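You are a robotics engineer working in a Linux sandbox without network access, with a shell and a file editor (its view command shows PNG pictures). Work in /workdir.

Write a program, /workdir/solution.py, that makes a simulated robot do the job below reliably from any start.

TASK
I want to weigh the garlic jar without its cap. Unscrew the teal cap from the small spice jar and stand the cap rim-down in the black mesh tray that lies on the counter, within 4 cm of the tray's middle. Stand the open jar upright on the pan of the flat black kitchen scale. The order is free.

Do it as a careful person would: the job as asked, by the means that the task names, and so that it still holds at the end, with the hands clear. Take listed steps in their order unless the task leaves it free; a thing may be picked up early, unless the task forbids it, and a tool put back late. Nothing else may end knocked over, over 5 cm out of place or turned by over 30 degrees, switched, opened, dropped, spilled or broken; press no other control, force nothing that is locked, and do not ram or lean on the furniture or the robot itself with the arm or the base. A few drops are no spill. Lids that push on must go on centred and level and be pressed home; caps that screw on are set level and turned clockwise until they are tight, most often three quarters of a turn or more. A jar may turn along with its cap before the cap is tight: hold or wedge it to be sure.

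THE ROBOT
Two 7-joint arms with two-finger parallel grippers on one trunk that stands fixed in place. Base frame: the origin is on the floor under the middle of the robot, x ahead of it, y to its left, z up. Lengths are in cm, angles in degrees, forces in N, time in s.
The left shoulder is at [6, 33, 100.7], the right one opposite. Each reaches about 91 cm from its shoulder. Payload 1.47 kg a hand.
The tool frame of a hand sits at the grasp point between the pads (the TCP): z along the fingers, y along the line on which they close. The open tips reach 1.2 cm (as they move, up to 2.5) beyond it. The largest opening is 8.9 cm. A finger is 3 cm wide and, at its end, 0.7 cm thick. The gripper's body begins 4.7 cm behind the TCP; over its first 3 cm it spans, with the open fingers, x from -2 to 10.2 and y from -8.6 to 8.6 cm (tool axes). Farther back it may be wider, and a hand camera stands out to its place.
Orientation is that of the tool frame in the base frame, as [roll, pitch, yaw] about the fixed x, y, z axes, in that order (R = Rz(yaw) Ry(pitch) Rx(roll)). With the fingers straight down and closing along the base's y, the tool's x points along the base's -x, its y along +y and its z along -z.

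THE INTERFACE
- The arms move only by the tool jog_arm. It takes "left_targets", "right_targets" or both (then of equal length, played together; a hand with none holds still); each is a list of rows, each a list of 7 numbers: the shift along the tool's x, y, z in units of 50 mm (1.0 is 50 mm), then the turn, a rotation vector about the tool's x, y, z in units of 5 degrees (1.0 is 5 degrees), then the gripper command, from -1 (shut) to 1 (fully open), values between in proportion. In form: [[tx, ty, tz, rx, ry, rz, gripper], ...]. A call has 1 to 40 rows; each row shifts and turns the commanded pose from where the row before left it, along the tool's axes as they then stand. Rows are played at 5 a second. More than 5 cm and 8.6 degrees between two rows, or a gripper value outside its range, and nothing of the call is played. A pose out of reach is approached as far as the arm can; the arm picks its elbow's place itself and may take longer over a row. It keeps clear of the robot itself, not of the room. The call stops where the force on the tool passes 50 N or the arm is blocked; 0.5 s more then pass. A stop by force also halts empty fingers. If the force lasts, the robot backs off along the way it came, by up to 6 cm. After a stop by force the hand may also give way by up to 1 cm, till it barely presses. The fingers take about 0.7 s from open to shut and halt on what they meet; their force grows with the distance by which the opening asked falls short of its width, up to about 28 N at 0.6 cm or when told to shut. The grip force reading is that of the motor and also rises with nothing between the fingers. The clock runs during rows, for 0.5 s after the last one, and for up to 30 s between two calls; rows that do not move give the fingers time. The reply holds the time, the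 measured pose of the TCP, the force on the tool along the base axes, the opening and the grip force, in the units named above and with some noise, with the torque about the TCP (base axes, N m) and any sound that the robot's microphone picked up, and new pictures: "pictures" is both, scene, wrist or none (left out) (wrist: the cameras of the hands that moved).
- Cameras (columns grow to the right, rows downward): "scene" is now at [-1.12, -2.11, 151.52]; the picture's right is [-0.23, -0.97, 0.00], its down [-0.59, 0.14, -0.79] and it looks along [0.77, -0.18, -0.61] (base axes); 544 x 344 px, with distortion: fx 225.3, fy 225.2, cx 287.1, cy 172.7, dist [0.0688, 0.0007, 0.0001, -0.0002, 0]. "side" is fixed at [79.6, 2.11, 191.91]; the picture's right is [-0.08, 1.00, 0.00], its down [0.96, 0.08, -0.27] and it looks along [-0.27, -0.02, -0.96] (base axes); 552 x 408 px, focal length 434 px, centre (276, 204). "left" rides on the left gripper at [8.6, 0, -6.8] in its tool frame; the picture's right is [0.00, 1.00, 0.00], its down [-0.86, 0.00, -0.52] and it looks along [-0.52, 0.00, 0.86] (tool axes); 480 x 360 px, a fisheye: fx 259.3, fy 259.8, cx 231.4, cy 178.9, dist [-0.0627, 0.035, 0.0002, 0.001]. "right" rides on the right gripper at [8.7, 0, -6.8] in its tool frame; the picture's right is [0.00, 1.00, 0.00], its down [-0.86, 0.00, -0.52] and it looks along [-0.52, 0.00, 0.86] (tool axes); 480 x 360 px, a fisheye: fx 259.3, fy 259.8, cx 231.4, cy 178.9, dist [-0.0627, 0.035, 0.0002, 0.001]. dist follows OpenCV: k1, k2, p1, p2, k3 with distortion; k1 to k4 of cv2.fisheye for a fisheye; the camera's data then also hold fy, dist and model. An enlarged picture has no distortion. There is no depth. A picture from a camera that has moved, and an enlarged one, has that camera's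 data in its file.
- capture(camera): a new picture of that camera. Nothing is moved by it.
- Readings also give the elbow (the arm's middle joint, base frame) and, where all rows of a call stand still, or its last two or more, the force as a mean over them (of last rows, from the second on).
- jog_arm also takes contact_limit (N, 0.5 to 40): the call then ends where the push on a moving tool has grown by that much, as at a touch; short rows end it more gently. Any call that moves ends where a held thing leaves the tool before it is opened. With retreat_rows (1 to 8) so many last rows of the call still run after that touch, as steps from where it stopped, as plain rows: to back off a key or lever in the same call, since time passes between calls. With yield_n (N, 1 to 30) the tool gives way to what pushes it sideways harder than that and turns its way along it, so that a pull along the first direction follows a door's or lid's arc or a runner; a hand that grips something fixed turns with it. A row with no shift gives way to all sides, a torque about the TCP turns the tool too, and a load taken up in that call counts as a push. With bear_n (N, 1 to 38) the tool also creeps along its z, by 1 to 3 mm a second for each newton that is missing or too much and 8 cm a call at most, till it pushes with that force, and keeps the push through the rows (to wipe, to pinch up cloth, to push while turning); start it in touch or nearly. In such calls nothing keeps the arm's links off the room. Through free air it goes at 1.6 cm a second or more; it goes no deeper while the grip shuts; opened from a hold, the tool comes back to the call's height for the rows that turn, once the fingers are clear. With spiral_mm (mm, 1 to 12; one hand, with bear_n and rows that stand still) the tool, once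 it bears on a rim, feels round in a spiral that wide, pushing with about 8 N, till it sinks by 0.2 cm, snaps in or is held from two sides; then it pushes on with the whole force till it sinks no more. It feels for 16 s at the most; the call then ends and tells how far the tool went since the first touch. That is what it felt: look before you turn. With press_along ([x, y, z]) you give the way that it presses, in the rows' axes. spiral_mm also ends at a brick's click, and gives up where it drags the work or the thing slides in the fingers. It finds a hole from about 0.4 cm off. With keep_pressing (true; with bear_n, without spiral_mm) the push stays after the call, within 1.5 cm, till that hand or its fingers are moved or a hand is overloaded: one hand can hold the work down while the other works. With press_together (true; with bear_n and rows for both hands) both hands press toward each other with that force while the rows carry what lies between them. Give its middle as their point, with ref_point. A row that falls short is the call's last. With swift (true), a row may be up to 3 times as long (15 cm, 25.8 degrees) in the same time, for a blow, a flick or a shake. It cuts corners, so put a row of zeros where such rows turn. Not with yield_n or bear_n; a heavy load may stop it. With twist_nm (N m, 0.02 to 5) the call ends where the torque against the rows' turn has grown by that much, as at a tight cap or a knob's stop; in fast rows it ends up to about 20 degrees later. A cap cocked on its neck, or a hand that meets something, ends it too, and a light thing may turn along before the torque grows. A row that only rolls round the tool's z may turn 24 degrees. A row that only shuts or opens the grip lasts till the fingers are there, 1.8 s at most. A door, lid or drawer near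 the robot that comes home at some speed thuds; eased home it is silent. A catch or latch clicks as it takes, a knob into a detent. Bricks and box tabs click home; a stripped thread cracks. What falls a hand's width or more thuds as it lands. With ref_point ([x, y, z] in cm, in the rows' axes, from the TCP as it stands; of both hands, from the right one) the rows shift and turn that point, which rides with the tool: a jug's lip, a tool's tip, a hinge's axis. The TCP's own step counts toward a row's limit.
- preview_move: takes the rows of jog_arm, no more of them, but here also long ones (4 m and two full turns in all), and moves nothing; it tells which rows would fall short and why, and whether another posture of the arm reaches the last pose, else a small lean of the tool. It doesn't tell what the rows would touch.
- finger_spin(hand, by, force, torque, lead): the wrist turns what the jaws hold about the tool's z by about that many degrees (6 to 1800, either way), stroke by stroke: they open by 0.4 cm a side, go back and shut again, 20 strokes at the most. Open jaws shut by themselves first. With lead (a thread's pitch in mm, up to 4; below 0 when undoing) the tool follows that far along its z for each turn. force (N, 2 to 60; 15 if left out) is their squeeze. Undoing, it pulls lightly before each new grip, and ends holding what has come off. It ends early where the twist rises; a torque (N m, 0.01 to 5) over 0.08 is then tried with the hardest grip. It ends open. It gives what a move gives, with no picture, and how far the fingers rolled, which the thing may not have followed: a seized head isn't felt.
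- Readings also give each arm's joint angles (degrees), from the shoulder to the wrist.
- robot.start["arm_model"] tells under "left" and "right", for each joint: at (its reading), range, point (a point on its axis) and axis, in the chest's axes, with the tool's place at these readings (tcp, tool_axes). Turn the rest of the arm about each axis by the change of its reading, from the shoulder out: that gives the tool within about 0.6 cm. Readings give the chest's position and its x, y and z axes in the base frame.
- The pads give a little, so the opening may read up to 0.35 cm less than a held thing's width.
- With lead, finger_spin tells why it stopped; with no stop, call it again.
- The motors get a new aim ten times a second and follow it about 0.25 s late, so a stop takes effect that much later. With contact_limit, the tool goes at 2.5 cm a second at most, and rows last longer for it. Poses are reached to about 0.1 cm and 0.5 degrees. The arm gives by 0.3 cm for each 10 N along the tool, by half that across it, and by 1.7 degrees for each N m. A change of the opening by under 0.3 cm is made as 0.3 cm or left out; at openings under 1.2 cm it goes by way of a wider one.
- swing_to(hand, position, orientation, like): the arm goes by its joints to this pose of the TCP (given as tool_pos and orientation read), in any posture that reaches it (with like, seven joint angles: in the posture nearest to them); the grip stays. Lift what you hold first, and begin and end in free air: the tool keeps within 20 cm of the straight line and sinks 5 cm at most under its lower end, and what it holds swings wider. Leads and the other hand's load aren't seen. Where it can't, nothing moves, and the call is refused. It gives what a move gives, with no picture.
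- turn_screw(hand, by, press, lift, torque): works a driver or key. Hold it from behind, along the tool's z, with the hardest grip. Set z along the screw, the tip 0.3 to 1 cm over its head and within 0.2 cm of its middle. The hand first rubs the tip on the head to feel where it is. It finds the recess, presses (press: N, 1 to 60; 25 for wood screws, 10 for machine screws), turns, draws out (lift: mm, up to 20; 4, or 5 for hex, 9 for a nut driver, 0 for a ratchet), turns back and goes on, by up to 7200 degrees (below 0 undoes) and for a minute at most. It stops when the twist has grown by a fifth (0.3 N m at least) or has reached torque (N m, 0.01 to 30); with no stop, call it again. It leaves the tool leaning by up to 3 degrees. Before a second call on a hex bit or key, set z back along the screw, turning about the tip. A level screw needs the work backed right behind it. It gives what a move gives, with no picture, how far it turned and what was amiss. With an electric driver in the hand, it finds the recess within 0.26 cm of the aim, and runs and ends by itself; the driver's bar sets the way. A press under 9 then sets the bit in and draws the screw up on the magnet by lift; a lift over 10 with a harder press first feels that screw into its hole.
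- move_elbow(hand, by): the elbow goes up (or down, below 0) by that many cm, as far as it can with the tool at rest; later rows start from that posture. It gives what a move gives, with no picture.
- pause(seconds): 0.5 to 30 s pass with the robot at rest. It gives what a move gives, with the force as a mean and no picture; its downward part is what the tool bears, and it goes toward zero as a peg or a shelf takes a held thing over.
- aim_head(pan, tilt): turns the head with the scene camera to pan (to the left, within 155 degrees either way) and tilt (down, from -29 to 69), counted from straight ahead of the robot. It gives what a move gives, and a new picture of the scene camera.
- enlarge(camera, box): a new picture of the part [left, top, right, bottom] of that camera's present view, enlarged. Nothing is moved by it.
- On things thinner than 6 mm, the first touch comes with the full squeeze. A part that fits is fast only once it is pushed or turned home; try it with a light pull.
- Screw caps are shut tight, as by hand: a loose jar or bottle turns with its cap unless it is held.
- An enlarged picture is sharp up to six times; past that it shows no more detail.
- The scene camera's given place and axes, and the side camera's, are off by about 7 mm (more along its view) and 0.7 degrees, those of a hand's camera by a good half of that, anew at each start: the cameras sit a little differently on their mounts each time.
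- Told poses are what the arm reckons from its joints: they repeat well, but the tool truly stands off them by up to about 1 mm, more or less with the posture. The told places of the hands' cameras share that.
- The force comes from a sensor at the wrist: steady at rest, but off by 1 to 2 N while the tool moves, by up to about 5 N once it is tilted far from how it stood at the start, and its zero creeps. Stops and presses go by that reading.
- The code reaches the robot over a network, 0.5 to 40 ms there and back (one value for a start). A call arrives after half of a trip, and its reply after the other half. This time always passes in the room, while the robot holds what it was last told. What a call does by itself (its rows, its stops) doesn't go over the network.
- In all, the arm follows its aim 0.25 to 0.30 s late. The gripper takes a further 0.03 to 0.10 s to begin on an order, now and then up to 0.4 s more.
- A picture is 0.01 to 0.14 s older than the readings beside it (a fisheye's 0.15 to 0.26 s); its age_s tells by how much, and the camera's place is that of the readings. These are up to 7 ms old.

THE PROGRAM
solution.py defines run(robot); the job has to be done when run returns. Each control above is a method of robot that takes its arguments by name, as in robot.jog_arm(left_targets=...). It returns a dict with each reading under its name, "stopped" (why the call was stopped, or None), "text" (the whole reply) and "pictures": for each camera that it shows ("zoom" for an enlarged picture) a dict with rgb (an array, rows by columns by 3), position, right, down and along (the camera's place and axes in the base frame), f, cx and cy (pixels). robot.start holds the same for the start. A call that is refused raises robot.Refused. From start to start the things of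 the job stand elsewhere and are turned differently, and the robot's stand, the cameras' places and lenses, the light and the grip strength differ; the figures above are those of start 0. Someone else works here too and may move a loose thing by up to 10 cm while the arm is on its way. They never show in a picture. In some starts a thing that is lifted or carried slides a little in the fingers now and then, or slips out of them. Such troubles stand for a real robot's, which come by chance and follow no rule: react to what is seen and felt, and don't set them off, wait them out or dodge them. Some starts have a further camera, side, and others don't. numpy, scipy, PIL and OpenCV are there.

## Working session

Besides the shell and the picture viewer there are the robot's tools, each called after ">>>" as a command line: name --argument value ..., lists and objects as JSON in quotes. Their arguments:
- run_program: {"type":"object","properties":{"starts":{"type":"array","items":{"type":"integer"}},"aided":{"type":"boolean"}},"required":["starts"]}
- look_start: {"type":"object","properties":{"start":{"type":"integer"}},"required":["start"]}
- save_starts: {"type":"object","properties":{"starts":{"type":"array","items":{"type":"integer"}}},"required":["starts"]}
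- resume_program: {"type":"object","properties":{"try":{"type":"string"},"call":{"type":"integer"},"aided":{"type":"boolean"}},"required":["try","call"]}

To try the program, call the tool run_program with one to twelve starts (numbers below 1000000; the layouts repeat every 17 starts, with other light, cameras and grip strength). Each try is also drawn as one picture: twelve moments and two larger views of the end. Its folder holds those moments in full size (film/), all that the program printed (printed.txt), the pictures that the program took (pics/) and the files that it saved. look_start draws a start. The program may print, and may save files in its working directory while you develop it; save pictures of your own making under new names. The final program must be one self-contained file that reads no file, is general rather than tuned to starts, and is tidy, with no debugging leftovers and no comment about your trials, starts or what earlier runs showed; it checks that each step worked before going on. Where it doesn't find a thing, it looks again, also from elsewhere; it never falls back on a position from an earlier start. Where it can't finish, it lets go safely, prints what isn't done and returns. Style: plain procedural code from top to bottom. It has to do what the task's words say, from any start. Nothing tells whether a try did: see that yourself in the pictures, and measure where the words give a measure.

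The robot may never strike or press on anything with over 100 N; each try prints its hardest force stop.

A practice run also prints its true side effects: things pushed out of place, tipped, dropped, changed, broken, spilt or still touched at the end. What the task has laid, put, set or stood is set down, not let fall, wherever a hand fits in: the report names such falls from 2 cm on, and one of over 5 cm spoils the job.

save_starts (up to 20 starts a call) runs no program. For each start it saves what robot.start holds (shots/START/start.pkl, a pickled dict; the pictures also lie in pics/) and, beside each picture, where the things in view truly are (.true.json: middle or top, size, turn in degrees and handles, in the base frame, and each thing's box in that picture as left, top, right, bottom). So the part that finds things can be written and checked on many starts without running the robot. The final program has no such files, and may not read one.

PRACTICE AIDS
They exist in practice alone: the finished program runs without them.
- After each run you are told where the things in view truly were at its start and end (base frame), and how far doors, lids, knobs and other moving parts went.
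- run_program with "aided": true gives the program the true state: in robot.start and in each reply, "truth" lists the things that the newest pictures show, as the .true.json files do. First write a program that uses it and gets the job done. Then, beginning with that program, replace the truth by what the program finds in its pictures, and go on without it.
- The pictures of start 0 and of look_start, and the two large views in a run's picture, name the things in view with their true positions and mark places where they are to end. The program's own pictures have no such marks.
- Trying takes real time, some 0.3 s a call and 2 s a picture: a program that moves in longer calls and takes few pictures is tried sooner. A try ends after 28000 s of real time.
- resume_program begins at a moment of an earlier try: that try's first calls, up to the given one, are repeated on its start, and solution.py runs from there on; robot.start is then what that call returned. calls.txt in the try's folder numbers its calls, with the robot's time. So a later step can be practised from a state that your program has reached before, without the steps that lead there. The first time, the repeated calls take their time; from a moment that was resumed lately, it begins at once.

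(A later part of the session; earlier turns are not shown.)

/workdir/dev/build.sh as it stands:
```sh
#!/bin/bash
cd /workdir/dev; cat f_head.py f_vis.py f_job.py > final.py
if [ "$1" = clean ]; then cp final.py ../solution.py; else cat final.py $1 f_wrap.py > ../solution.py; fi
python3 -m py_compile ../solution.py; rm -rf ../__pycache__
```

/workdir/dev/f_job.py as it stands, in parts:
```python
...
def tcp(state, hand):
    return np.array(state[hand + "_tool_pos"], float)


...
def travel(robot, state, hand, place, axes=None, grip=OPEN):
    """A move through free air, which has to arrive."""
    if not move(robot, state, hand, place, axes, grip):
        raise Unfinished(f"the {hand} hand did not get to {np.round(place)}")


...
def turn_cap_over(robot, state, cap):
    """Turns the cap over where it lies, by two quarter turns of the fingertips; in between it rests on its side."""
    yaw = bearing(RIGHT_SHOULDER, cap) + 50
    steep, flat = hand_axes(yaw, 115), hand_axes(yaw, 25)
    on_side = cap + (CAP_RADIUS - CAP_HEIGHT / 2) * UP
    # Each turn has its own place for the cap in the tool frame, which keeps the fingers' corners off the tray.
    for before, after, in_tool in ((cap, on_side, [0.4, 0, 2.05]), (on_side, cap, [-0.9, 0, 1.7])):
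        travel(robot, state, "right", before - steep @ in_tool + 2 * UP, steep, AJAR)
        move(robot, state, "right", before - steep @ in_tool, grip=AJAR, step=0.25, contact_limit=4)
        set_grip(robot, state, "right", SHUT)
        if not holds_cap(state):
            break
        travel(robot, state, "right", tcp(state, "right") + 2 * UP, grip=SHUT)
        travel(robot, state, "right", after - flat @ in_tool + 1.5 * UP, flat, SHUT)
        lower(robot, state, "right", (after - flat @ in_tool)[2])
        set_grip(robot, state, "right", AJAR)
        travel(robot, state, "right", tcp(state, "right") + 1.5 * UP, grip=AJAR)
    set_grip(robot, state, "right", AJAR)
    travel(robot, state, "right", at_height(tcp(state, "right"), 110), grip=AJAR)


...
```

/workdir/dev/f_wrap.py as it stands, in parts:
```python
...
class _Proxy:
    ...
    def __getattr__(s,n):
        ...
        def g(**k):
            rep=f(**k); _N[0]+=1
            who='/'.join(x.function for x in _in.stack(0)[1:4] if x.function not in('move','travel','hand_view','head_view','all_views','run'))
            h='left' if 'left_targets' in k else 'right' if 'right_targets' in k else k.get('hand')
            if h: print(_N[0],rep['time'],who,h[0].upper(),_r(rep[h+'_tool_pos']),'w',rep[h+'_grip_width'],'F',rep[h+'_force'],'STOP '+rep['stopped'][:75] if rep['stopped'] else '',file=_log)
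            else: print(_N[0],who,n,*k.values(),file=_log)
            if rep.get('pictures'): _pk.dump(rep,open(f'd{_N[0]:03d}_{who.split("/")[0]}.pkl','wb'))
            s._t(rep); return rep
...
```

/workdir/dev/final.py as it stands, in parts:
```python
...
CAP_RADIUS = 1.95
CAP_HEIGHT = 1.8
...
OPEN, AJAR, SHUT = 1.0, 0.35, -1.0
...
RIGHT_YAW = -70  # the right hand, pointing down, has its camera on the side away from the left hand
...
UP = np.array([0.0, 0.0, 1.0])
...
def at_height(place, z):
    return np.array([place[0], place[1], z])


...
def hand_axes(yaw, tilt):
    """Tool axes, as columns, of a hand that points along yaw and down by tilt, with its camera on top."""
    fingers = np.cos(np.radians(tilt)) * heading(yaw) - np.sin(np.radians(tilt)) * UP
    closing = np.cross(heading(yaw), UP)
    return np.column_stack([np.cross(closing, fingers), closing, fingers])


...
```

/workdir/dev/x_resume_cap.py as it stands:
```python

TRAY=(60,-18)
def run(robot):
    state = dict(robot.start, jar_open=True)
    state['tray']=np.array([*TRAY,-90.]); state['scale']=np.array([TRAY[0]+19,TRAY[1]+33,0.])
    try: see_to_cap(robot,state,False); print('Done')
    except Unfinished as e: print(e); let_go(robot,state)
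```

>>> resume_program --try "015_start0" --call 94 --aided true

```text
start 0: the program ran to its end; ended at 217 s after 31 calls; force stops 0; side effects: none; picture: runs/016_start0/film.png
truly, at the start (base frame, cm): spice jar middle [49.7, 26.5, 96.0], turned 47.0 degrees; lid middle [49.7, 26.5, 100.4], turned 47.0 degrees; bottom drying tray top [60.0, -18.0, 91.5], turned -90.0 degrees; kitchen scale pan top [80.8, 15.0, 92.8], turned -90.0 degrees
truly, at the end (base frame, cm): spice jar middle [81.5, 14.7, 97.8], turned 51.0 degrees; lid middle [59.6, -18.6, 92.4], turned 136.0 degrees; bottom drying tray top [60.0, -18.0, 91.5], turned -90.0 degrees; kitchen scale pan top [80.8, 15.0, 92.8], turned -90.0 degrees; bottom drying tray middle [60.0, -18.3, 91.6], turned -90.0 degrees; kitchen scale tare button middle [70.4, 9.5, 92.9], slid to -0.0 (shut 0.0, open 0.2); lid lifter middle [74.9, -43.3, 91.9], turned 25.0 degrees; jar sealer adapter middle [88.0, -8.0, 93.6], turned -90.0 degrees; top right unit drawer middle [60.7, -40.5, 78.1], slid to 0.0 (shut 0.0, open 47.5); empty quart jar middle [88.5, -45.0, 99.6], turned -110.0 degrees; empty pint jar middle [74.0, -55.0, 97.1], turned -80.0 degrees; kitchen scale middle [79.0, 15.0, 91.9], turned -90.0 degrees; canning funnel middle [101.4, -26.5, 94.7], turned -20.0 degrees
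truly, parts that move: kitchen scale tare button slides from 0 (shut) to 2 (open) mm: -0 at the start, -0 to -0 on the way, -0 at the end; top right unit drawer slides from 0 (shut) to 475 (open) mm: 0 at the start, 0 to 0 on the way, 0 at the end; sealer lock lever turns from 0 (shut) to 75 (open) degrees: 0 at the start, 0 to 0 on the way, 0 at the end; sealer lid turns from 0 (shut) to 100 (open) degrees: -0 at the start, -0 to -0 on the way, -0 at the end; second right unit drawer slides from 0 (shut) to 475 (open) mm: 0 at the start, 0 to 0 on the way, 0 at the end
the right hand did not get to [ 60. -18.  96.]
```

```bash
cd /workdir/dev && grep -v capture ../runs/016_start0/log.txt | cut -c1-200 | tail -16; python3 - <<'E'
import pickle,glob
E
```

```text
18 196.8 set_cap_down R [59.4, -18.6, 115.0] w 6.05 F [0.1, -0.1, -0.2] 
19 198.5 overlook/see_to_cap R [50.5, -29.5, 120.9] w 8.9 F [0.2, 0.0, -0.5] 
    find_box tray [59.5, -18.3, -88.5] 
    find_cap [59.5, -18.5, 92.4] 
22 200.5 see_to_cap R [59.5, -18.4, 112.1] w 8.9 F [0.2, 0.1, -0.2] 
23 202.4 sight_cap_from_above R [59.5, -18.5, 101.4] w 7.07 F [0.1, -0.1, -0.1] 
    find_cap [59.5, -18.7, 92.4] 
    rim_contrast 0.5799999833106995 
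25 205.6 sight_cap_from_above R [59.5, -18.6, 101.4] w 7.07 F [0.2, 0.1, -0.3] 
    find_cap [59.4, -18.6, 92.4] 
    rim_contrast 0.44999998807907104 
27 208.8 turn_cap_over R [59.6, -18.3, 98.9] w 6.02 F [-0.2, -0.5, -0.5] 
28 210.5 set_grip/let_go R [59.6, -18.4, 98.9] w 6.02 F [0.1, 0.0, -0.3] 
29 214.3 let_go R [59.6, -18.4, 106.5] w 6.02 F [0.0, -0.3, -0.3] 
30 216.5 set_grip/let_go L [42.0, 40.0, 117.9] w 6.02 F [0.1, -0.1, 0.3] 
31 217.5 let_go L [42.0, 40.0, 118.0] w 6.02 F [0.2, -0.2, 0.2] 
```

```bash
cd /workdir/dev && python3 - <<'E'
s=open('f_wrap.py').read()
s=s.replace("if rep['stopped'] else '',file=_log)","if rep['stopped'] else '',*([np.round(rep[h+'_joint angles']).astype(int).tolist()] if 'turn_cap' in who else []),file=_log)")
open('f_wrap.py','w').write(s)
s=open('f_job.py').read()
a='''    on_side = cap + (CAP_RADIUS - CAP_HEIGHT / 2) * UP
'''
s=s.replace(a,a+'''    travel(robot, state, "right", cap + 9 * UP, hand_axes((yaw + RIGHT_YAW) / 2, 90), AJAR)
''')
a='''    travel(robot, state, "right", at_height(tcp(state, "right"), 110), grip=AJAR)
'''
assert s.count(a)==1
s=s.replace(a,'''    travel(robot, state, "right", tcp(state, "right") + 4 * UP, grip=AJAR)
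    travel(robot, state, "right", at_height(cap, 110), hand_axes((yaw + RIGHT_YAW) / 2, 90), AJAR)
''')
open('f_job.py','w').write(s)
E
./build.sh x_resume_cap.py; sed -n '120,122p' ../runs/016_start0/calls.txt | cut -c1-300
```

```text
120 205.6 s capture
121 208.8 s jog_arm
122 210.5 s jog_arm
```

>>> resume_program --try "015_start0" --call 94 --aided true

```text
start 0: the program ran to its end; ended at 261 s after 55 calls; force stops 0; side effects: none; picture: runs/017_start0/film.png
truly, at the start (base frame, cm): spice jar middle [49.7, 26.5, 96.0], turned 47.0 degrees; lid middle [49.7, 26.5, 100.4], turned 47.0 degrees; bottom drying tray top [60.0, -18.0, 91.5], turned -90.0 degrees; kitchen scale pan top [80.8, 15.0, 92.8], turned -90.0 degrees
truly, at the end (base frame, cm): spice jar middle [81.5, 14.7, 97.8], turned 51.0 degrees; lid middle [59.5, -18.3, 92.4], turned 173.0 degrees; bottom drying tray top [60.0, -18.0, 91.5], turned -90.0 degrees; kitchen scale pan top [80.8, 15.0, 92.8], turned -90.0 degrees; bottom drying tray middle [60.0, -18.3, 91.6], turned -90.0 degrees; kitchen scale tare button middle [70.4, 9.5, 92.9], slid to -0.0 (shut 0.0, open 0.2); jar sealer adapter middle [88.0, -8.0, 93.6], turned -90.0 degrees; lid lifter middle [74.9, -43.3, 91.9], turned 25.0 degrees; empty quart jar middle [88.5, -45.0, 99.6], turned -110.0 degrees; top right unit drawer middle [60.7, -40.5, 78.1], slid to 0.0 (shut 0.0, open 47.5); empty pint jar middle [74.0, -55.0, 97.1], turned -80.0 degrees; kitchen scale middle [79.0, 15.0, 91.9], turned -90.0 degrees
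truly, parts that move: kitchen scale tare button slides from 0 (shut) to 2 (open) mm: -0 at the start, -0 to -0 on the way, -0 at the end; sealer lid turns from 0 (shut) to 100 (open) degrees: -0 at the start, -0 to -0 on the way, -0 at the end; sealer lock lever turns from 0 (shut) to 75 (open) degrees: 0 at the start, 0 to 0 on the way, 0 at the end; top right unit drawer slides from 0 (shut) to 475 (open) mm: 0 at the start, 0 to 0 on the way, 0 at the end; second right unit drawer slides from 0 (shut) to 475 (open) mm: 0 at the start, 0 to 0 on the way, 0 at the end; dial turns from 0 (shut) to 355 (open) degrees: 0 at the start, 0 to 0 on the way, 0 at the end
Done
```

```bash
cd /workdir/dev && grep -v capture ../runs/017_start0/log.txt | cut -c1-200 | sed -n '/turn_cap_over/,$p' | sed 's/STOP stopped in row/STOP/; s/(right hand): the force on the tool changed by as much as w//' | head -50
```

```text
27 209.2 turn_cap_over R [59.5, -18.4, 101.4] w 6.02 F [0.1, 0.0, -0.3]  [3, 16, 15, 90, -4, 75, 20]
28 211.8 turn_cap_over R [59.8, -17.9, 96.5] w 6.02 F [0.2, -0.1, -0.2]  [9, 36, 23, 69, -28, 98, -35]
29 214.4 turn_cap_over/see_to_cap R [59.8, -17.9, 94.3] w 6.02 F [0.0, -0.2, -0.3]  [8, 37, 23, 72, -28, 95, -34]
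30 216.6 set_grip/turn_cap_over/see_to_cap R [59.8, -17.9, 94.3] w 3.87 F [0.0, -0.2, -0.2]  [8, 37, 23, 72, -28, 95, -34]
31 217.5 turn_cap_over R [59.8, -17.9, 96.4] w 3.87 F [0.0, 0.0, -0.3]  [9, 36, 22, 69, -28, 98, -35]
    TRUE lid [59.6, -18.3, 94.5] 180
32 220.8 turn_cap_over R [58.7, -20.2, 95.4] w 3.87 F [0.3, 0.1, -0.1]  [-35, 9, 32, 127, 82, 54, -129]
    TRUE lid [59.5, -18.4, 95.0] 90
33 223.2 lower/turn_cap_over R [58.7, -20.2, 93.9] w 3.87 F [0.3, 0.1, 0.2] STOP 9 (right hand): the force on the tool changed by as much as  [-38, 12, 36, 127, 82, 53, -131]
    TRUE lid [59.5, -18.4, 93.5] 90
34 225.1 set_grip/turn_cap_over/see_to_cap R [58.7, -20.2, 93.9] w 6.02 F [0.2, 0.1, 0.0]  [-38, 12, 36, 127, 82, 53, -131]
35 226.2 turn_cap_over R [58.7, -20.2, 95.4] w 6.02 F [0.0, -0.1, -0.1]  [-38, 10, 35, 127, 82, 54, -129]
36 229.4 turn_cap_over R [60.1, -16.9, 96.6] w 6.02 F [0.1, 0.0, -0.5]  [9, 38, 24, 66, -29, 100, -34]
37 232.0 turn_cap_over/see_to_cap R [60.1, -17.0, 94.6] w 6.02 F [0.2, 0.1, -0.4]  [8, 38, 24, 69, -29, 97, -33]
38 234.1 set_grip/turn_cap_over/see_to_cap R [60.1, -17.0, 94.6] w 3.87 F [0.1, 0.1, -0.6]  [8, 38, 24, 69, -29, 97, -33]
39 235.1 turn_cap_over R [60.1, -17.0, 96.6] w 3.87 F [0.1, 0.0, -0.4]  [9, 38, 24, 66, -28, 100, -34]
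    TRUE lid [59.5, -18.5, 95.4] 90
40 238.2 turn_cap_over R [59.0, -19.4, 95.4] w 3.87 F [0.0, 0.2, 0.0]  [-42, 11, 41, 127, 81, 52, -128]
    TRUE lid [59.5, -18.3, 93.9] 0
41 240.4 lower/turn_cap_over R [59.1, -19.4, 94.0] w 3.87 F [0.2, 0.1, 0.7] STOP 8 (right hand): the force on the tool changed by as much as  [-41, 13, 40, 127, 82, 50, -130]
    TRUE lid [59.5, -18.3, 92.4] 0
42 242.6 set_grip/turn_cap_over/see_to_cap R [59.1, -19.4, 94.0] w 6.02 F [-0.1, 0.0, 0.0]  [-41, 13, 40, 127, 82, 50, -130]
43 243.6 turn_cap_over R [59.0, -19.4, 95.5] w 6.02 F [-0.1, 0.3, 0.0]  [-42, 11, 40, 127, 81, 52, -128]
44 245.3 set_grip/turn_cap_over/see_to_cap R [59.0, -19.4, 95.5] w 6.02 F [0.0, 0.2, -0.1]  [-42, 11, 40, 127, 81, 52, -128]
45 246.3 turn_cap_over R [59.0, -19.4, 99.4] w 6.02 F [-0.1, 0.1, -0.4]  [-42, 5, 40, 126, 80, 56, -122]
46 249.4 turn_cap_over R [59.6, -18.4, 110.1] w 6.02 F [0.2, 0.0, -0.4]  [-21, 23, 50, 73, -17, 92, 28]
47 252.2 overlook/see_to_cap R [50.7, -29.4, 121.1] w 8.9 F [0.0, -0.1, -0.2] 
    find_box tray [59.3, -18.5, -88.8] 
    find_cap [59.2, -18.4, 92.4] 
50 254.1 see_to_cap R [59.2, -18.4, 111.9] w 8.9 F [0.0, 0.0, 0.1] 
51 256.0 sight_cap_from_above R [59.2, -18.4, 101.4] w 7.07 F [0.0, -0.2, 0.0] 
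    find_cap [59.7, -18.7, 92.4] 
    rim_contrast 0.029999999329447746 
53 259.2 sight_cap_from_above R [59.2, -18.4, 101.4] w 7.07 F [0.0, 0.0, -0.1] 
    find_cap [59.4, -18.5, 92.4] 
    rim_contrast 0.029999999329447746 
55 261.0 see_to_cap R [59.5, -18.4, 115.0] w 8.9 F [0.1, 0.0, -0.3] 
```

```bash
cd /workdir/dev; ls; cat build.sh; wc -l f_*.py; cat f_head.py
```

```text
aided1.py
aided2.py
brief.py
build.sh
cam.py
col.py
data.py
events.py
f_head.py
f_job.py
f_vis.py
f_wrap.py
final.py
kin.py
lay.py
lib.py
mont.py
old_final.py
old_head.py
old_job.py
old_vis.py
show.py
summ.py
t_box.py
t_box2.py
t_box3.py
t_box4.py
t_box5.py
t_cal.py
t_cap.py
t_cap2.py
t_disp.py
t_ik.py
t_mask.py
t_moved.py
t_oj0.py
t_oj1.py
t_oj2.py
t_oj3.py
t_oj4.py
t_open.py
t_open2.py
t_pow.py
t_pow2.py
t_pow3.py
t_pow4.py
t_sl.py
t_sl2.py
t_sl3.py
t_tray.py
t_up0.py
t_up1.py
t_watch.py
t_watch2.py
t_watch3.py
t_wr.py
v_body.py
v_head.py
vision.py
x_dropcap.py
x_resume_cap.py
x_retake.py
#!/bin/bash
cd /workdir/dev; cat f_head.py f_vis.py f_job.py > final.py
if [ "$1" = clean ]; then cp final.py ../solution.py; else cat final.py $1 f_wrap.py > ../solution.py; fi
python3 -m py_compile ../solution.py; rm -rf ../__pycache__
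  106 f_head.py
  430 f_job.py
  179 f_vis.py
   33 f_wrap.py
  748 total
"""Unscrews the teal cap from the spice jar, stands it in the mesh tray and stands the open jar on the scale.

The left hand takes the jar from the side and holds it, standing in a corner of the tray, while the right
hand unscrews the cap from above. Lengths are in cm and angles in degrees, in the robot's base frame.
"""
import cv2
import numpy as np
from scipy.ndimage import map_coordinates
from scipy.optimize import least_squares
from scipy.spatial.transform import Rotation

# The things of the job.
COUNTER_Z = 91.0
TRAY_Z = 91.5
PAN_Z = 92.8
BOX_SIZES = {"tray": (38.8, 38.8, 1.1), "scale": (22.0, 17.0, 1.8)}
PAN_OFFSET = 1.8  # from the scale's middle, away from its display
JAR_WIDTH = 4.3
CAP_RADIUS = 1.95
CAP_HEIGHT = 1.8
CAP_ON_JAR = 9.4  # the cap's middle above the jar's foot
THREAD_PITCH = 0.4
POWDER_LEVEL = 7.0

# How they are handled.
JAR_GRIP_HEIGHT = 5.9  # the left TCP above the jar's foot
JAR_GRIP_REACH = 1.2  # the left TCP short of the jar's axis
CARRY_TILT = 12  # keeps the gripper's body above the scale and the tray's rim
HOLD_TILT = 5  # keeps the left camera out of the right hand's way
CARRY_Z = {"tray": 94.8, "scale": 95.4}  # the foot of the jar on its way there
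CAP_GRIP_HEIGHT = 1.8  # the right TCP above the cap's middle
STROKE = 84  # one turn of the right wrist on the cap
USUAL_STROKES = 4
OPEN, AJAR, SHUT = 1.0, 0.35, -1.0

# The robot.
LEFT_SHOULDER = np.array([6.0, 33.0, 100.7])
RIGHT_SHOULDER = np.array([6.0, -33.0, 100.7])
RIGHT_YAW = -70  # the right hand, pointing down, has its camera on the side away from the left hand
PARKED = {"left": ([42, 40, 118], -40, CARRY_TILT), "right": ([40, -35, 122], RIGHT_YAW, 90)}  # place, yaw, tilt
HEAD_VIEWS = [(5, 48), (30, 45), (-20, 45), (5, 62), (5, 34)]
UP = np.array([0.0, 0.0, 1.0])


class Unfinished(Exception):
    """The job cannot go on."""


# ---------------------------------------------------------------- geometry

def heading(yaw):
    return np.array([np.cos(np.radians(yaw)), np.sin(np.radians(yaw)), 0.0])


def apart(a, b):
    """Level distance between two places."""
    return np.hypot(a[0] - b[0], a[1] - b[1])


def bearing(start, end):
    """Level direction from one place to another."""
    return np.degrees(np.arctan2(end[1] - start[1], end[0] - start[0]))


def at_height(place, z):
    return np.array([place[0], place[1], z])


def grid(reach, step):
    """Level offsets that fill a square."""
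    offsets = np.arange(-reach, reach + step / 2, step)
    return np.stack(np.meshgrid(offsets, offsets, [0.0]), -1).reshape(-1, 3)


def hand_axes(yaw, tilt):
    """Tool axes, as columns, of a hand that points along yaw and down by tilt, with its camera on top."""
    fingers = np.cos(np.radians(tilt)) * heading(yaw) - np.sin(np.radians(tilt)) * UP
    closing = np.cross(heading(yaw), UP)
    return np.column_stack([np.cross(closing, fingers), closing, fingers])


def left_yaw(place):
    """Direction in which the left hand points at a place: the nearer it is, the more across the body."""
    return bearing(LEFT_SHOULDER, place) - np.interp(apart(place, LEFT_SHOULDER), [30, 45, 60], [55, 35, 25])


def floor_under(state, place):
    """Height of what a thing at this place stands on."""
    for name, z in (("scale", PAN_Z), ("tray", TRAY_Z)):
        x, y, yaw = state[name]
        way = place - [x, y, 0]
        if abs(way @ heading(yaw)) < BOX_SIZES[name][0] / 2 and abs(way @ heading(yaw + 90)) < BOX_SIZES[name][1] / 2:
            return z
    return COUNTER_Z


def tray_corner(state):
    """Place in the tray where both hands reach the jar and its middle stays free."""
    corners = [at_height(state["tray"], TRAY_Z) + 14 * heading(state["tray"][2] + a) for a in (45, 135, 225, 315)]
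    return min(corners, key=lambda corner: apart(corner, LEFT_SHOULDER))


def pan_middle(scale):
    return at_height(scale, PAN_Z) + PAN_OFFSET * heading(scale[2])
```

```bash
cd /workdir/dev; cat f_vis.py
```

```text
# ---------------------------------------------------------------- finding things in a picture

def project(pic, points):
    """Pixels of base-frame points, and whether each lies inside the picture."""
    d = np.asarray(points, float) - pic["position"]
    x, y, z = d @ pic["right"], d @ pic["down"], d @ pic["along"]
    k = list(pic.get("dist", [])) + [0.0] * 5
    off_axis = np.arctan2(np.hypot(x, y), z)
    if pic.get("model") == "fisheye":
        t2 = off_axis ** 2
        gain = off_axis * (1 + t2 * (k[0] + t2 * (k[1] + t2 * (k[2] + t2 * k[3]))))
        gain = gain / np.maximum(np.hypot(x, y), 1e-9)
    else:
        z = np.maximum(z, 1e-3)
        r2 = np.minimum((x * x + y * y) / z ** 2, 9.0)
        gain = (1 + r2 * (k[0] + r2 * (k[1] + r2 * k[4]))) / z
    u = pic["cx"] - 0.5 + pic["f"] * gain * x
    v = pic["cy"] - 0.5 + pic.get("fy", pic["f"]) * gain * y
    height, width = pic["rgb"].shape[:2]
    inside = (off_axis < 1.02) & (u > 2) & (u < width - 3) & (v > 2) & (v < height - 3)
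    return np.stack([u, v], -1), inside


def sight_line(pic, pixel):
    """Unit vector from the camera through a pixel."""
    lens = np.array([[pic["f"], 0, pic["cx"] - 0.5], [0, pic.get("fy", pic["f"]), pic["cy"] - 0.5], [0, 0, 1]])
    undistort = cv2.fisheye.undistortPoints if pic.get("model") == "fisheye" else cv2.undistortPoints
    dist = np.asarray(pic.get("dist", np.zeros(4)), float)
    x, y = undistort(np.array([[pixel]], float), lens, dist).ravel()
    ray = x * pic["right"] + y * pic["down"] + pic["along"]
    return ray / np.linalg.norm(ray)


def sample(image, pic, points):
    """Values of a one-channel image at base-frame points, and which of them are in view."""
    pixels, inside = project(pic, points)
    return map_coordinates(image, [pixels[..., 1], pixels[..., 0]], order=1, mode="nearest"), inside


def log_colours(pic, blur, black):
    """Logarithms of the red, green and blue planes, whose differences do not depend on the light's strength."""
    return np.log(cv2.GaussianBlur(pic["rgb"].astype(np.float32), (0, 0), blur) + black).transpose(2, 0, 1)


def teal_outlines(pic):
    """Convex outlines, in pixels, of the patches that have the cap's colour, with and without their paler parts."""
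    red, green, blue = log_colours(pic, 0.6, 6)
    teal = green - red - 1.5 * np.maximum(blue - green, 0) - np.maximum(green - blue - 0.1, 0)
    outlines = []
    for palest in (0.3, 0.18, 0.08):
        mask = cv2.morphologyEx((teal > palest).astype(np.uint8), cv2.MORPH_OPEN, np.ones((3, 3), np.uint8))
        count, labels, stats, _ = cv2.connectedComponentsWithStats(mask)
        strong = np.bincount(labels[teal > 0.42], minlength=count)
        for label in range(1, count):
            if strong[label] > 0.15 * stats[label, cv2.CC_STAT_AREA] > 2.4:
                pixels = np.argwhere(labels == label)[:, ::-1].astype(np.int32)
                outlines.append(cv2.convexHull(pixels)[:, 0].astype(float))
    return outlines


def find_cap(pic, z):
    """Middle of the level cap, which is at height z, or None: fits a cylinder to each teal patch."""
    ring = np.array([heading(a) for a in range(0, 360, 10)])
    cylinder = np.vstack([CAP_RADIUS * ring - CAP_HEIGHT / 2 * UP, (CAP_RADIUS - 0.05) * ring + CAP_HEIGHT / 2 * UP])
    directions = ring[:, :2].T
    best_misfit, best = 0.2, None
    for outline in teal_outlines(pic):
        ray = sight_line(pic, (outline.min(0) + outline.max(0)) / 2)
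        if ray[2] > -0.1:
            continue
        distance = (z - pic["position"][2]) / ray[2]
        guess = pic["position"] + distance * ray
        if not (3 < distance < 150 and project(pic, guess)[1]):
            continue
        radius = pic["f"] * CAP_RADIUS / distance
        extent = (outline @ directions).max(0) + 0.5

        def gaps(middle):
            return (extent - (project(pic, at_height(middle, z) + cylinder)[0] @ directions).max(0)) / (radius + 8)

        def residuals(middle):
            # Glare and fingers hide parts of the cap, so a patch that falls short counts for less.
            gap = gaps(middle) / 0.03
            return np.where(gap < 0, -np.sqrt(np.log1p(gap ** 2)), gap)

        middle = at_height(least_squares(residuals, guess[:2]).x, z)
        misfit = np.abs(gaps(middle)).mean()
        if misfit < best_misfit:
            best_misfit, best = misfit, middle
    return best


def rim_contrast(pic, cap):
    """How much brighter the far edge of the cap's upper end is than what lies within: high if its rim is up."""
    outward = np.array([heading(bearing(pic["position"], cap) + a) for a in range(-90, 91, 10)])
    rings = cap + CAP_HEIGHT / 2 * UP + np.linspace(1.1, 2.0, 10)[:, None, None] * outward
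    values = sample(log_colours(pic, 0.6, 10)[1], pic, rings)[0]
    return np.median(values[5:].max(0) - values[:4].mean(0))


def find_open_jar(pic, feet):
    """Which of these places is the foot of the open jar, or None: a disc of yellow powder above a bright foot."""
    red, green, blue = log_colours(pic, 1.0, 10)
    yellow = np.where(green - red < 0.15, np.clip(2 * green - red - blue, -0.05, 0.2), -0.05) / 0.15
    toward = (pic["position"] - feet) * [1, 1, 0]
    toward = (toward / np.linalg.norm(toward, axis=1, keepdims=True))[:, None]

    def arc(image, radius, angles, height):
        angles = np.radians(angles)[:, None]
        outward = np.cos(angles) * toward + np.sin(angles) * np.cross(UP, toward)
        values, seen = sample(image, pic, feet[:, None] + radius * outward + height * UP)
        return values * seen

    front, back, whole = np.arange(-45, 46, 15), np.arange(90, 271, 20), np.arange(0, 360, 15)
    disc = (arc(yellow, 0.8, whole, POWDER_LEVEL) + arc(yellow, 1.5, whole, POWDER_LEVEL)).mean(1) / 2
    beyond = arc(yellow, 2.8, back, POWDER_LEVEL + 0.3).mean(1)
    foot_edge = np.tanh((arc(green, 2.0, front, 0.5) - arc(green, 2.0, front, -0.7)) / 0.5).mean(1)
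    scores = disc + 0.7 * (foot_edge - beyond)
    return feet[np.argmax(scores)] if scores.max() > 0.9 else None


def jar_patterns(pic, feet):
    """The light and dark bands on the near side of a jar, for each of these places of its foot, as unit vectors."""
    heights = np.arange(2, 10.3, 0.1)[:, None, None]
    outward = np.array([heading(bearing(feet[0], pic["position"]) + a) for a in range(-50, 51, 10)])
    surface = np.interp(heights, [7.6, 8.4], [2.1, 1.85]) * outward + heights * UP
    values = sample(log_colours(pic, 1.0, 20)[1], pic, feet[:, None, None] + surface)[0]
    bands = np.tanh((values[:, 3:] - values[:, :-3]) / 0.15).reshape(len(feet), -1)
    return bands / np.linalg.norm(bands, axis=1, keepdims=True)


def outline_scores(pic, brightness, size, poses, gap):
    """How well each pose (x, y, yaw) of a flat dark box matches the dark-to-light edges in a picture."""
    length, width, thickness = size
    steps = np.linspace(-0.36, 0.36, 7)
    yaw = np.radians(poses[:, 2])
    ahead = np.stack([np.cos(yaw), np.sin(yaw), 0 * yaw], -1)[:, None]
    across = np.cross(UP, ahead)
    middle = np.column_stack([poses[:, :2], np.full(len(poses), COUNTER_Z)])[:, None]
    sides = []
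    for normal, tangent, depth, span in ((ahead, across, length, width), (-ahead, across, length, width),
                                         (across, ahead, width, length), (-across, ahead, width, length)):
        edge = middle + normal * depth / 2 + tangent * span * steps[:, None]
        far_side = np.sum((edge - pic["position"]) * normal, -1, keepdims=True) > 0
        edge = edge + np.where(far_side, thickness, 0.2) * UP
        outer, outer_seen = sample(brightness, pic, edge + gap * normal)
        inner, inner_seen = sample(brightness, pic, edge - gap * normal)
        sides.append(np.mean(np.tanh((outer - inner) / 0.6) * (outer_seen & inner_seen), -1))
    return np.mean(np.maximum(sides, 0), 0)


def find_box(pic, name, last=None):
    """Pose (x, y, yaw) of the tray or the scale, or None. The scale's yaw points away from its display.

    Given its last pose, it is sought near that, and a partly hidden box counts if it has hardly moved.
    """
    size = BOX_SIZES[name]
    brightness = log_colours(pic, 0.8, 10).mean(0)
    if last is None:
        places, yaws = grid(50, 2.0) + [65, 0, 0], np.arange(0, 180, 7.5)
    else:
        places, yaws = grid(12, 2.0) + last * [1, 1, 0], last[2] + np.arange(-30, 31, 7.5)
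    poses = np.vstack([places + [0, 0, yaw] for yaw in yaws])
    scores = outline_scores(pic, brightness, size, poses, 2.0)
    nudges = np.vstack([grid(1.0, 0.5) + [0, 0, yaw] for yaw in np.arange(-3, 3.1, 1.5)])
    poses = poses[np.argsort(-scores)[:12]]
    for gap in (1.6, 1.0, 0.6):
        for pose in poses:
            pose += gap * nudges[np.argmax(outline_scores(pic, brightness, size, pose + gap * nudges, gap))]
    scores = outline_scores(pic, brightness, size, poses, 1.2)
    pose, score = poses[np.argmax(scores)], scores.max()
    if name == "scale" and last is None:
        ends = [at_height(pose, PAN_Z) + side * 7.7 * heading(pose[2]) + grid(1.0, 0.5) for side in (1, -1)]
        ahead, behind = sample(brightness, pic, np.array(ends))[0].mean(1)
        pose[2] += 180 * (ahead > behind)
    unmoved = last is not None and apart(pose, last) < 4
    return pose if score > (0.55 if unmoved else 0.7) else None
```

```bash
cd /workdir/dev; cat f_job.py
```

```text
# ---------------------------------------------------------------- moving and looking

def tcp(state, hand):
    return np.array(state[hand + "_tool_pos"], float)


def tool_axes(state, hand):
    return Rotation.from_euler("xyz", state[hand + "_orientation"], degrees=True).as_matrix()


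def move(robot, state, hand, place, axes=None, grip=OPEN, step=4.0, **options):
    """Moves a hand along a straight line, in steps of at most that length. True if it got there."""
    start = tool_axes(state, hand)
    way = place - tcp(state, hand)
    turn = Rotation.from_matrix(start.T @ (start if axes is None else axes)).as_rotvec(degrees=True)
    count = int(np.clip(np.ceil(max(np.linalg.norm(way) / step, np.linalg.norm(turn) / 8)), 1, 39))
    rows = []
    for row in range(count):
        present = start @ Rotation.from_rotvec(turn * row / count, degrees=True).as_matrix()
        rows.append([*(present.T @ way / count / 5).tolist(), *(turn / count / 5).tolist(), grip])
    rows.append([0, 0, 0, 0, 0, 0, grip])
    state.update(robot.jog_arm(**{hand + "_targets": rows}, **options))
    return not state["stopped"] and np.linalg.norm(place - tcp(state, hand)) < 1.0


def travel(robot, state, hand, place, axes=None, grip=OPEN):
    """A move through free air, which has to arrive."""
    if not move(robot, state, hand, place, axes, grip):
        raise Unfinished(f"the {hand} hand did not get to {np.round(place)}")


def set_grip(robot, state, hand, grip):
    state.update(robot.jog_arm(**{hand + "_targets": [[0, 0, 0, 0, 0, 0, grip]] * 6}))


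def holds_something(state, hand):
    return 1 < state[hand + "_grip_width"] < 5


def holds_jar(state):
    return abs(state["left_grip_width"] - JAR_WIDTH) < 0.35


def holds_cap(state):
    return abs(state["right_grip_width"] - 2 * CAP_RADIUS) < 0.35


def lower(robot, state, hand, z):
    """Lowers what a hand holds till it stands, which is expected with the TCP at height z. True if it touched."""
    place = tcp(state, hand)
    for _ in range(4):
        before = tcp(state, hand)[2]
        move(robot, state, hand, at_height(place, z - 0.8), grip=SHUT, step=0.25, contact_limit=3)
        after = tcp(state, hand)[2]
        if not state["stopped"] or not holds_something(state, hand):
            return False
        if after < z + 0.4 or before - after < 0.2:
            return True
    return False


def hand_view(robot, hand):
    return robot.capture(camera=hand)["pictures"][hand]


def head_view(robot, view):
    return robot.aim_head(pan=view[0], tilt=view[1])["pictures"]["scene"]


def all_views(robot, first):
    """Pictures of the counter from one viewpoint after another, beginning with that camera."""
    for camera in sorted(("scene", "left", "right"), key=lambda name: name != first):
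        yield head_view(robot, HEAD_VIEWS[0]) if camera == "scene" else hand_view(robot, camera)
    for view in HEAD_VIEWS[1:]:
        yield head_view(robot, view)


def overlook(robot, state, name):
    """Takes the right hand to where its camera overlooks the tray or the scale, clear of the left hand's way."""
    if name == "tray":
        move(robot, state, "right", at_height(state["tray"], 121) + [-9, -11, 0], hand_axes(RIGHT_YAW - 10, 90))
    else:
        yaw = bearing(RIGHT_SHOULDER, state["scale"]) + 25
        move(robot, state, "right", at_height(state["scale"], 126) - 28 * heading(yaw), hand_axes(yaw, 38))


def search_box(robot, state, name, first):
    for pic in all_views(robot, first):
        pose = find_box(pic, name)
        if pose is not None:
            state[name] = pose
            return
    raise Unfinished(f"the {name} was not found")


def follow_box(robot, state, name):
    """Takes over the pose of the tray or the scale, if the right camera shows it well enough, and tells whether."""
    pose = find_box(hand_view(robot, "right"), name, state[name])
    if pose is not None:
        state[name] = pose
    return pose is not None


def sight_jar(pic, state, near):
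    """Foot of the standing jar, told by its cap or, once it is open, by the powder near a place; or None."""
    floor = COUNTER_Z if near is None else floor_under(state, near)
    if state["jar_open"]:
        seen = find_open_jar(pic, at_height(near, floor) + grid(11, 0.25))
    else:
        seen = find_cap(pic, floor + CAP_ON_JAR)
    return None if seen is None else at_height(seen, floor_under(state, seen))


def search_jar(robot, state, near):
    for pic in all_views(robot, "scene" if near is None else "left"):
        foot = sight_jar(pic, state, near)
        if foot is not None:
            return foot
    raise Unfinished("the jar was not found standing")


def sight_slide(robot, foot, pattern):
    """How far the held jar has slid down from foot since it showed that pattern, and its present pattern."""
    slides = np.arange(0, 3.5, 0.1)
    patterns = jar_patterns(hand_view(robot, "left"), foot - slides[:, None] * UP)
    matches = np.zeros(len(slides)) if pattern is None else patterns @ pattern
    best = np.argmax(matches)
    if matches[best] < 0.3 or slides[best] < 0.5:
        best = 0
    return slides[best], patterns[best]


def sight_cap_from_above(robot, state, cap, yaw):
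    """Middle of the cap, or None, and whether its rim is up.

    Two looks a quarter turn apart cancel the error of the camera's mount.
    """
    seen, contrasts = [], []
    for turn in (45, -45):
        travel(robot, state, "right", cap + 9 * UP, hand_axes(yaw + turn, 90), grip=0.6)
        pic = hand_view(robot, "right")
        middle = find_cap(pic, cap[2])
        if middle is None:
            return None, False
        seen.append(complex(middle[0], middle[1]))
        contrasts.append(rim_contrast(pic, middle))
    middle = (seen[1] + 1j * seen[0]) / (1 + 1j)
    return np.array([middle.real, middle.imag, cap[2]]), np.mean(contrasts) > 0.17


# ---------------------------------------------------------------- the jar

def park_hands(robot, state):
    """Takes both hands out of the head's view, into the postures in which they work."""
    for hand in ("left", "right"):
        travel(robot, state, hand, at_height(tcp(state, hand), 124))
    travel(robot, state, "right", np.array([35, -30, 125]), hand_axes(180, 90))
    for hand, posture in (("right", [0, 0, 0, 85, 0, 85, 70]), ("left", [-10, -8, 0, 150, 110, 70, -150])):
        place, yaw, tilt = PARKED[hand]
        orientation = Rotation.from_matrix(hand_axes(yaw, tilt)).as_euler("xyz", degrees=True).tolist()
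        state.update(robot.swing_to(hand=hand, position=place, orientation=orientation, like=posture))
        if np.linalg.norm(tcp(state, hand) - place) > 2:
            raise Unfinished(f"the {hand} arm did not get into its working posture")


def jar_grip_place(foot, yaw):
    return foot + JAR_GRIP_HEIGHT * UP - JAR_GRIP_REACH * heading(yaw)


def held_foot(state, drop):
    """Foot of the jar in the left hand, when it hangs by drop below the TCP."""
    ahead = np.cross(UP, tool_axes(state, "left")[:, 1])
    return tcp(state, "left") + JAR_GRIP_REACH * ahead - drop * UP


def raise_left_hand(robot, state):
    """Opens the left hand and lifts it straight up, clear of the jar."""
    set_grip(robot, state, "left", OPEN)
    travel(robot, state, "left", at_height(tcp(state, "left"), COUNTER_Z + 18))


def close_on_jar(robot, state, foot, tilt, opening):
    """Sets the opened fingers on both sides of the standing jar and shuts them. True if they hold it."""
    yaw = left_yaw(foot)
    move(robot, state, "left", jar_grip_place(foot, yaw), hand_axes(yaw, tilt), opening, step=1.0, contact_limit=6)
    set_grip(robot, state, "left", SHUT)
    return holds_jar(state)


def regrip_jar(robot, state, foot, tilt):
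    set_grip(robot, state, "left", AJAR)
    if not close_on_jar(robot, state, foot, tilt, AJAR):
        raise Unfinished("the jar could not be gripped anew")


def take_jar(robot, state, foot):
    """Closes in on the jar by stages, looking at each since it may be moved, and grips it. Returns its foot."""
    for swerve in (0, 0, 0, -12, 12, 0):
        yaw = left_yaw(foot) + swerve
        axes = hand_axes(yaw, CARRY_TILT)
        travel(robot, state, "left", jar_grip_place(foot, yaw) - 9 * heading(yaw) + 12 * UP, axes)
        arrived = True
        for back, tolerance in ((9, 3.5), (4.5, 2.5), (0, 1.5), (None, 1.5)):
            seen = sight_jar(hand_view(robot, "left"), state, foot)
            if not arrived or seen is None or apart(seen, foot) > tolerance:
                break
            foot = seen
            if back is not None:
                place = jar_grip_place(foot, yaw) - back * heading(yaw)
                arrived = move(robot, state, "left", place, axes, step=1.5, contact_limit=6)
            elif close_on_jar(robot, state, foot, CARRY_TILT, OPEN):
                return foot
        raise_left_hand(robot, state)
        foot = search_jar(robot, state, foot) if seen is None else seen
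    raise Unfinished("the jar could not be gripped")


def carry_jar(robot, state, foot, box):
    """Carries the held jar low, leg by leg, to the tray's corner or the scale's pan and lowers it there.

    Returns where its foot then is, and whether it stands there still held.
    """
    drop = tcp(state, "left")[2] - foot[2]
    width = state["left_grip_width"]
    _, pattern = sight_slide(robot, held_foot(state, drop), None)
    carry_z = CARRY_Z[box]
    for _ in range(25):
        follow_box(robot, state, box)
        goal = tray_corner(state) if box == "tray" else pan_middle(state["scale"])
        if apart(foot, goal) < 1.0:
            touched = lower(robot, state, "left", goal[2] + drop)
            foot = held_foot(state, drop)
            if touched or not holds_something(state, "left"):
                return at_height(foot, goal[2]), touched
            search_box(robot, state, box, "right")
        share = 0.0 if foot[2] < carry_z - 0.5 else min(1.0, 10 / apart(foot, goal))
        aim = at_height(foot + share * (goal - foot), carry_z)
        yaw = left_yaw(aim)
        place = aim + drop * UP - JAR_GRIP_REACH * heading(yaw)
        arrived = move(robot, state, "left", place, hand_axes(yaw, CARRY_TILT), SHUT, step=1.0, contact_limit=5)
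        foot = held_foot(state, drop)
        if not holds_something(state, "left"):
            return foot, False
        if state["left_grip_width"] < width - 0.15:  # it has slipped down, and the fingers have it by its top
            width, slide, pattern = state["left_grip_width"], foot[2] - floor_under(state, foot), None
        else:
            slide, pattern = sight_slide(robot, foot, pattern)
        drop += slide
        foot = held_foot(state, drop)
        if not arrived and slide == 0:
            carry_z = min(carry_z + 1.0, CARRY_Z[box] + 3)
    raise Unfinished(f"the jar could not be carried to the {box}")


def stand_jar_in_tray(robot, state):
    """Fetches the jar and leaves it standing in the tray's corner, held by the left hand. Returns its foot."""
    foot = search_jar(robot, state, None)
    overlook(robot, state, "tray")
    for _ in range(5):
        foot = take_jar(robot, state, foot)
        foot, stands = carry_jar(robot, state, foot, "tray")
        if stands:
            set_grip(robot, state, "left", AJAR)
            seen = sight_jar(hand_view(robot, "left"), state, foot)
            if seen is not None and apart(seen, foot) < 2.5 and close_on_jar(robot, state, seen, HOLD_TILT, AJAR):
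                return seen
        raise_left_hand(robot, state)
        foot = search_jar(robot, state, foot)
    raise Unfinished("the jar could not be stood in the tray")


def stand_jar_on_scale(robot, state, foot):
    """Carries the open jar to the pan, lets go, and sees that it stands well within the pan."""
    overlook(robot, state, "scale")
    regrip_jar(robot, state, foot, CARRY_TILT)
    for _ in range(5):
        foot, stands = carry_jar(robot, state, foot, "scale")
        raise_left_hand(robot, state)
        travel(robot, state, "left", tcp(state, "left") - 10 * heading(left_yaw(foot)) + 2 * UP)
        if stands and not follow_box(robot, state, "scale"):
            search_box(robot, state, "scale", "right")
        foot = search_jar(robot, state, foot)
        if apart(foot, pan_middle(state["scale"])) < 4:
            return
        foot = take_jar(robot, state, foot)
    raise Unfinished("the jar could not be stood on the pan")


# ---------------------------------------------------------------- the cap

def unscrew_cap(robot, state, foot):
    """Turns the cap off the held jar, stroke by stroke, and lifts it clear of the neck."""
    yaw = left_yaw(foot)
    for swerve in (0, 20, -20):
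        cap, _ = sight_cap_from_above(robot, state, foot + CAP_ON_JAR * UP, yaw + swerve)
        if cap is not None and apart(cap, foot) < 2:
            break
    else:
        raise Unfinished("the cap was not seen on the held jar")
    if apart(jar_grip_place(cap, yaw), tcp(state, "left")) > 0.5:
        regrip_jar(robot, state, cap - CAP_ON_JAR * UP, HOLD_TILT)
    place = cap + CAP_GRIP_HEIGHT * UP
    first, last = hand_axes(yaw - STROKE / 2, 90), hand_axes(yaw + STROKE / 2, 90)
    for stroke in range(1, 4 * USUAL_STROKES):
        move(robot, state, "right", place, first, AJAR, step=1.0, contact_limit=8)
        set_grip(robot, state, "right", SHUT)
        if not (holds_jar(state) and holds_cap(state)):
            raise Unfinished("the jar and its cap are not both in the grip")
        if stroke <= USUAL_STROKES:
            place = place + THREAD_PITCH * STROKE / 360 * UP
        move(robot, state, "right", place, last, SHUT)
        if stroke >= USUAL_STROKES:
            if move(robot, state, "right", place + 2.5 * UP, last, SHUT, step=0.25, contact_limit=5):
                return
            if not holds_cap(state):
                return
            move(robot, state, "right", place, last, SHUT, step=0.25, contact_limit=8)
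        set_grip(robot, state, "right", AJAR)
    raise Unfinished("the cap did not come off")


def set_cap_down(robot, state, yaw):
    """Stands the held cap in the tray's middle and takes the right hand up. False if the cap slipped out."""
    place = at_height(state["tray"], TRAY_Z + CAP_HEIGHT / 2 + CAP_GRIP_HEIGHT)
    for z in (tcp(state, "right")[2], place[2] + 2):
        if holds_cap(state):
            move(robot, state, "right", at_height(place, z), hand_axes(yaw, 90), SHUT, step=1.0, contact_limit=5)
    stands = holds_cap(state) and lower(robot, state, "right", place[2])
    set_grip(robot, state, "right", AJAR)
    travel(robot, state, "right", at_height(tcp(state, "right"), 115), grip=AJAR)
    return stands


def open_jar(robot, state, foot):
    """Takes the cap off and to the tray, and sees that the jar is open. False if the cap slipped out."""
    for _ in range(4):
        unscrew_cap(robot, state, foot)
        stands = set_cap_down(robot, state, left_yaw(foot))
        cap = find_cap(hand_view(robot, "left"), foot[2] + CAP_ON_JAR)
        if stands or cap is None or apart(cap, foot) > 2.5:
            state["jar_open"] = True
            return stands
    raise Unfinished("the cap kept falling back on the jar")


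def search_loose_cap(robot, state):
    for pic in all_views(robot, "right"):
        cap = find_cap(pic, TRAY_Z + CAP_HEIGHT / 2)
        if cap is not None:
            return at_height(cap, floor_under(state, cap) + CAP_HEIGHT / 2)
    raise Unfinished("the cap was not found")


def turn_cap_over(robot, state, cap):
    """Turns the cap over where it lies, by two quarter turns of the fingertips; in between it rests on its side."""
    yaw = bearing(RIGHT_SHOULDER, cap) + 50
    steep, flat = hand_axes(yaw, 115), hand_axes(yaw, 25)
    on_side = cap + (CAP_RADIUS - CAP_HEIGHT / 2) * UP
    travel(robot, state, "right", cap + 9 * UP, hand_axes((yaw + RIGHT_YAW) / 2, 90), AJAR)
    # Each turn has its own place for the cap in the tool frame, which keeps the fingers' corners off the tray.
    for before, after, in_tool in ((cap, on_side, [0.4, 0, 2.05]), (on_side, cap, [-0.9, 0, 1.7])):
        travel(robot, state, "right", before - steep @ in_tool + 2 * UP, steep, AJAR)
        move(robot, state, "right", before - steep @ in_tool, grip=AJAR, step=0.25, contact_limit=4)
        set_grip(robot, state, "right", SHUT)
        if not holds_cap(state):
            break
        travel(robot, state, "right", tcp(state, "right") + 2 * UP, grip=SHUT)
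        travel(robot, state, "right", after - flat @ in_tool + 1.5 * UP, flat, SHUT)
        lower(robot, state, "right", (after - flat @ in_tool)[2])
        set_grip(robot, state, "right", AJAR)
        travel(robot, state, "right", tcp(state, "right") + 1.5 * UP, grip=AJAR)
    set_grip(robot, state, "right", AJAR)
    travel(robot, state, "right", tcp(state, "right") + 4 * UP, grip=AJAR)
    travel(robot, state, "right", at_height(cap, 110), hand_axes((yaw + RIGHT_YAW) / 2, 90), AJAR)


def see_to_cap(robot, state, stands):
    """Sees that the cap was set down, rim-down, near the tray's middle; if not, takes it up and sets it right."""
    place, yaw, tilt = PARKED["left"]
    travel(robot, state, "left", np.array(place), hand_axes(yaw, tilt))
    for _ in range(7):
        overlook(robot, state, "tray")
        if not follow_box(robot, state, "tray"):
            search_box(robot, state, "tray", "scene")
        cap = search_loose_cap(robot, state)
        travel(robot, state, "right", at_height(cap, 112), hand_axes(RIGHT_YAW, 90))
        cap, rim_up = sight_cap_from_above(robot, state, cap, RIGHT_YAW)
        if cap is None:
            continue
        centred = apart(cap, state["tray"]) < 2.2
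        if centred and rim_up:
            turn_cap_over(robot, state, cap)
        elif centred and stands:
            travel(robot, state, "right", at_height(cap, 115))
            return
        else:
            travel(robot, state, "right", cap + 5 * UP, hand_axes(RIGHT_YAW, 90), AJAR)
            move(robot, state, "right", cap + CAP_GRIP_HEIGHT * UP, grip=AJAR, step=0.5, contact_limit=4)
            set_grip(robot, state, "right", SHUT)
            move(robot, state, "right", tcp(state, "right") + 2.5 * UP, grip=SHUT, step=0.5)
            stands = set_cap_down(robot, state, RIGHT_YAW)
    raise Unfinished("the cap could not be stood in the tray's middle")


def let_go(robot, state):
    """Sets down whatever the hands hold, opens them and takes them up."""
    for hand, lowest in (("right", CAP_HEIGHT / 2 + CAP_GRIP_HEIGHT), ("left", JAR_GRIP_HEIGHT)):
        if holds_something(state, hand):
            lower(robot, state, hand, COUNTER_Z + lowest)
        set_grip(robot, state, hand, AJAR)
        move(robot, state, hand, at_height(tcp(state, hand), 118), grip=AJAR, contact_limit=10)


def run(robot):
    state = dict(robot.start, jar_open=False)
    to_do = ["unscrew the cap", "stand the open jar on the scale", "see that the cap stands in the tray's middle"]
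    try:
        park_hands(robot, state)
        search_box(robot, state, "tray", "scene")
        search_box(robot, state, "scale", "scene")
        foot = stand_jar_in_tray(robot, state)
        cap_stands = open_jar(robot, state, foot)
        to_do.pop(0)
        stand_jar_on_scale(robot, state, foot)
        to_do.pop(0)
        see_to_cap(robot, state, cap_stands)
        print("Done: the cap stands in the tray and the open jar on the scale.")
    except (Unfinished, robot.Refused) as trouble:
        print(f"Stopped: {trouble}. Not done: {'; '.join(to_do)}.")
        let_go(robot, state)
```

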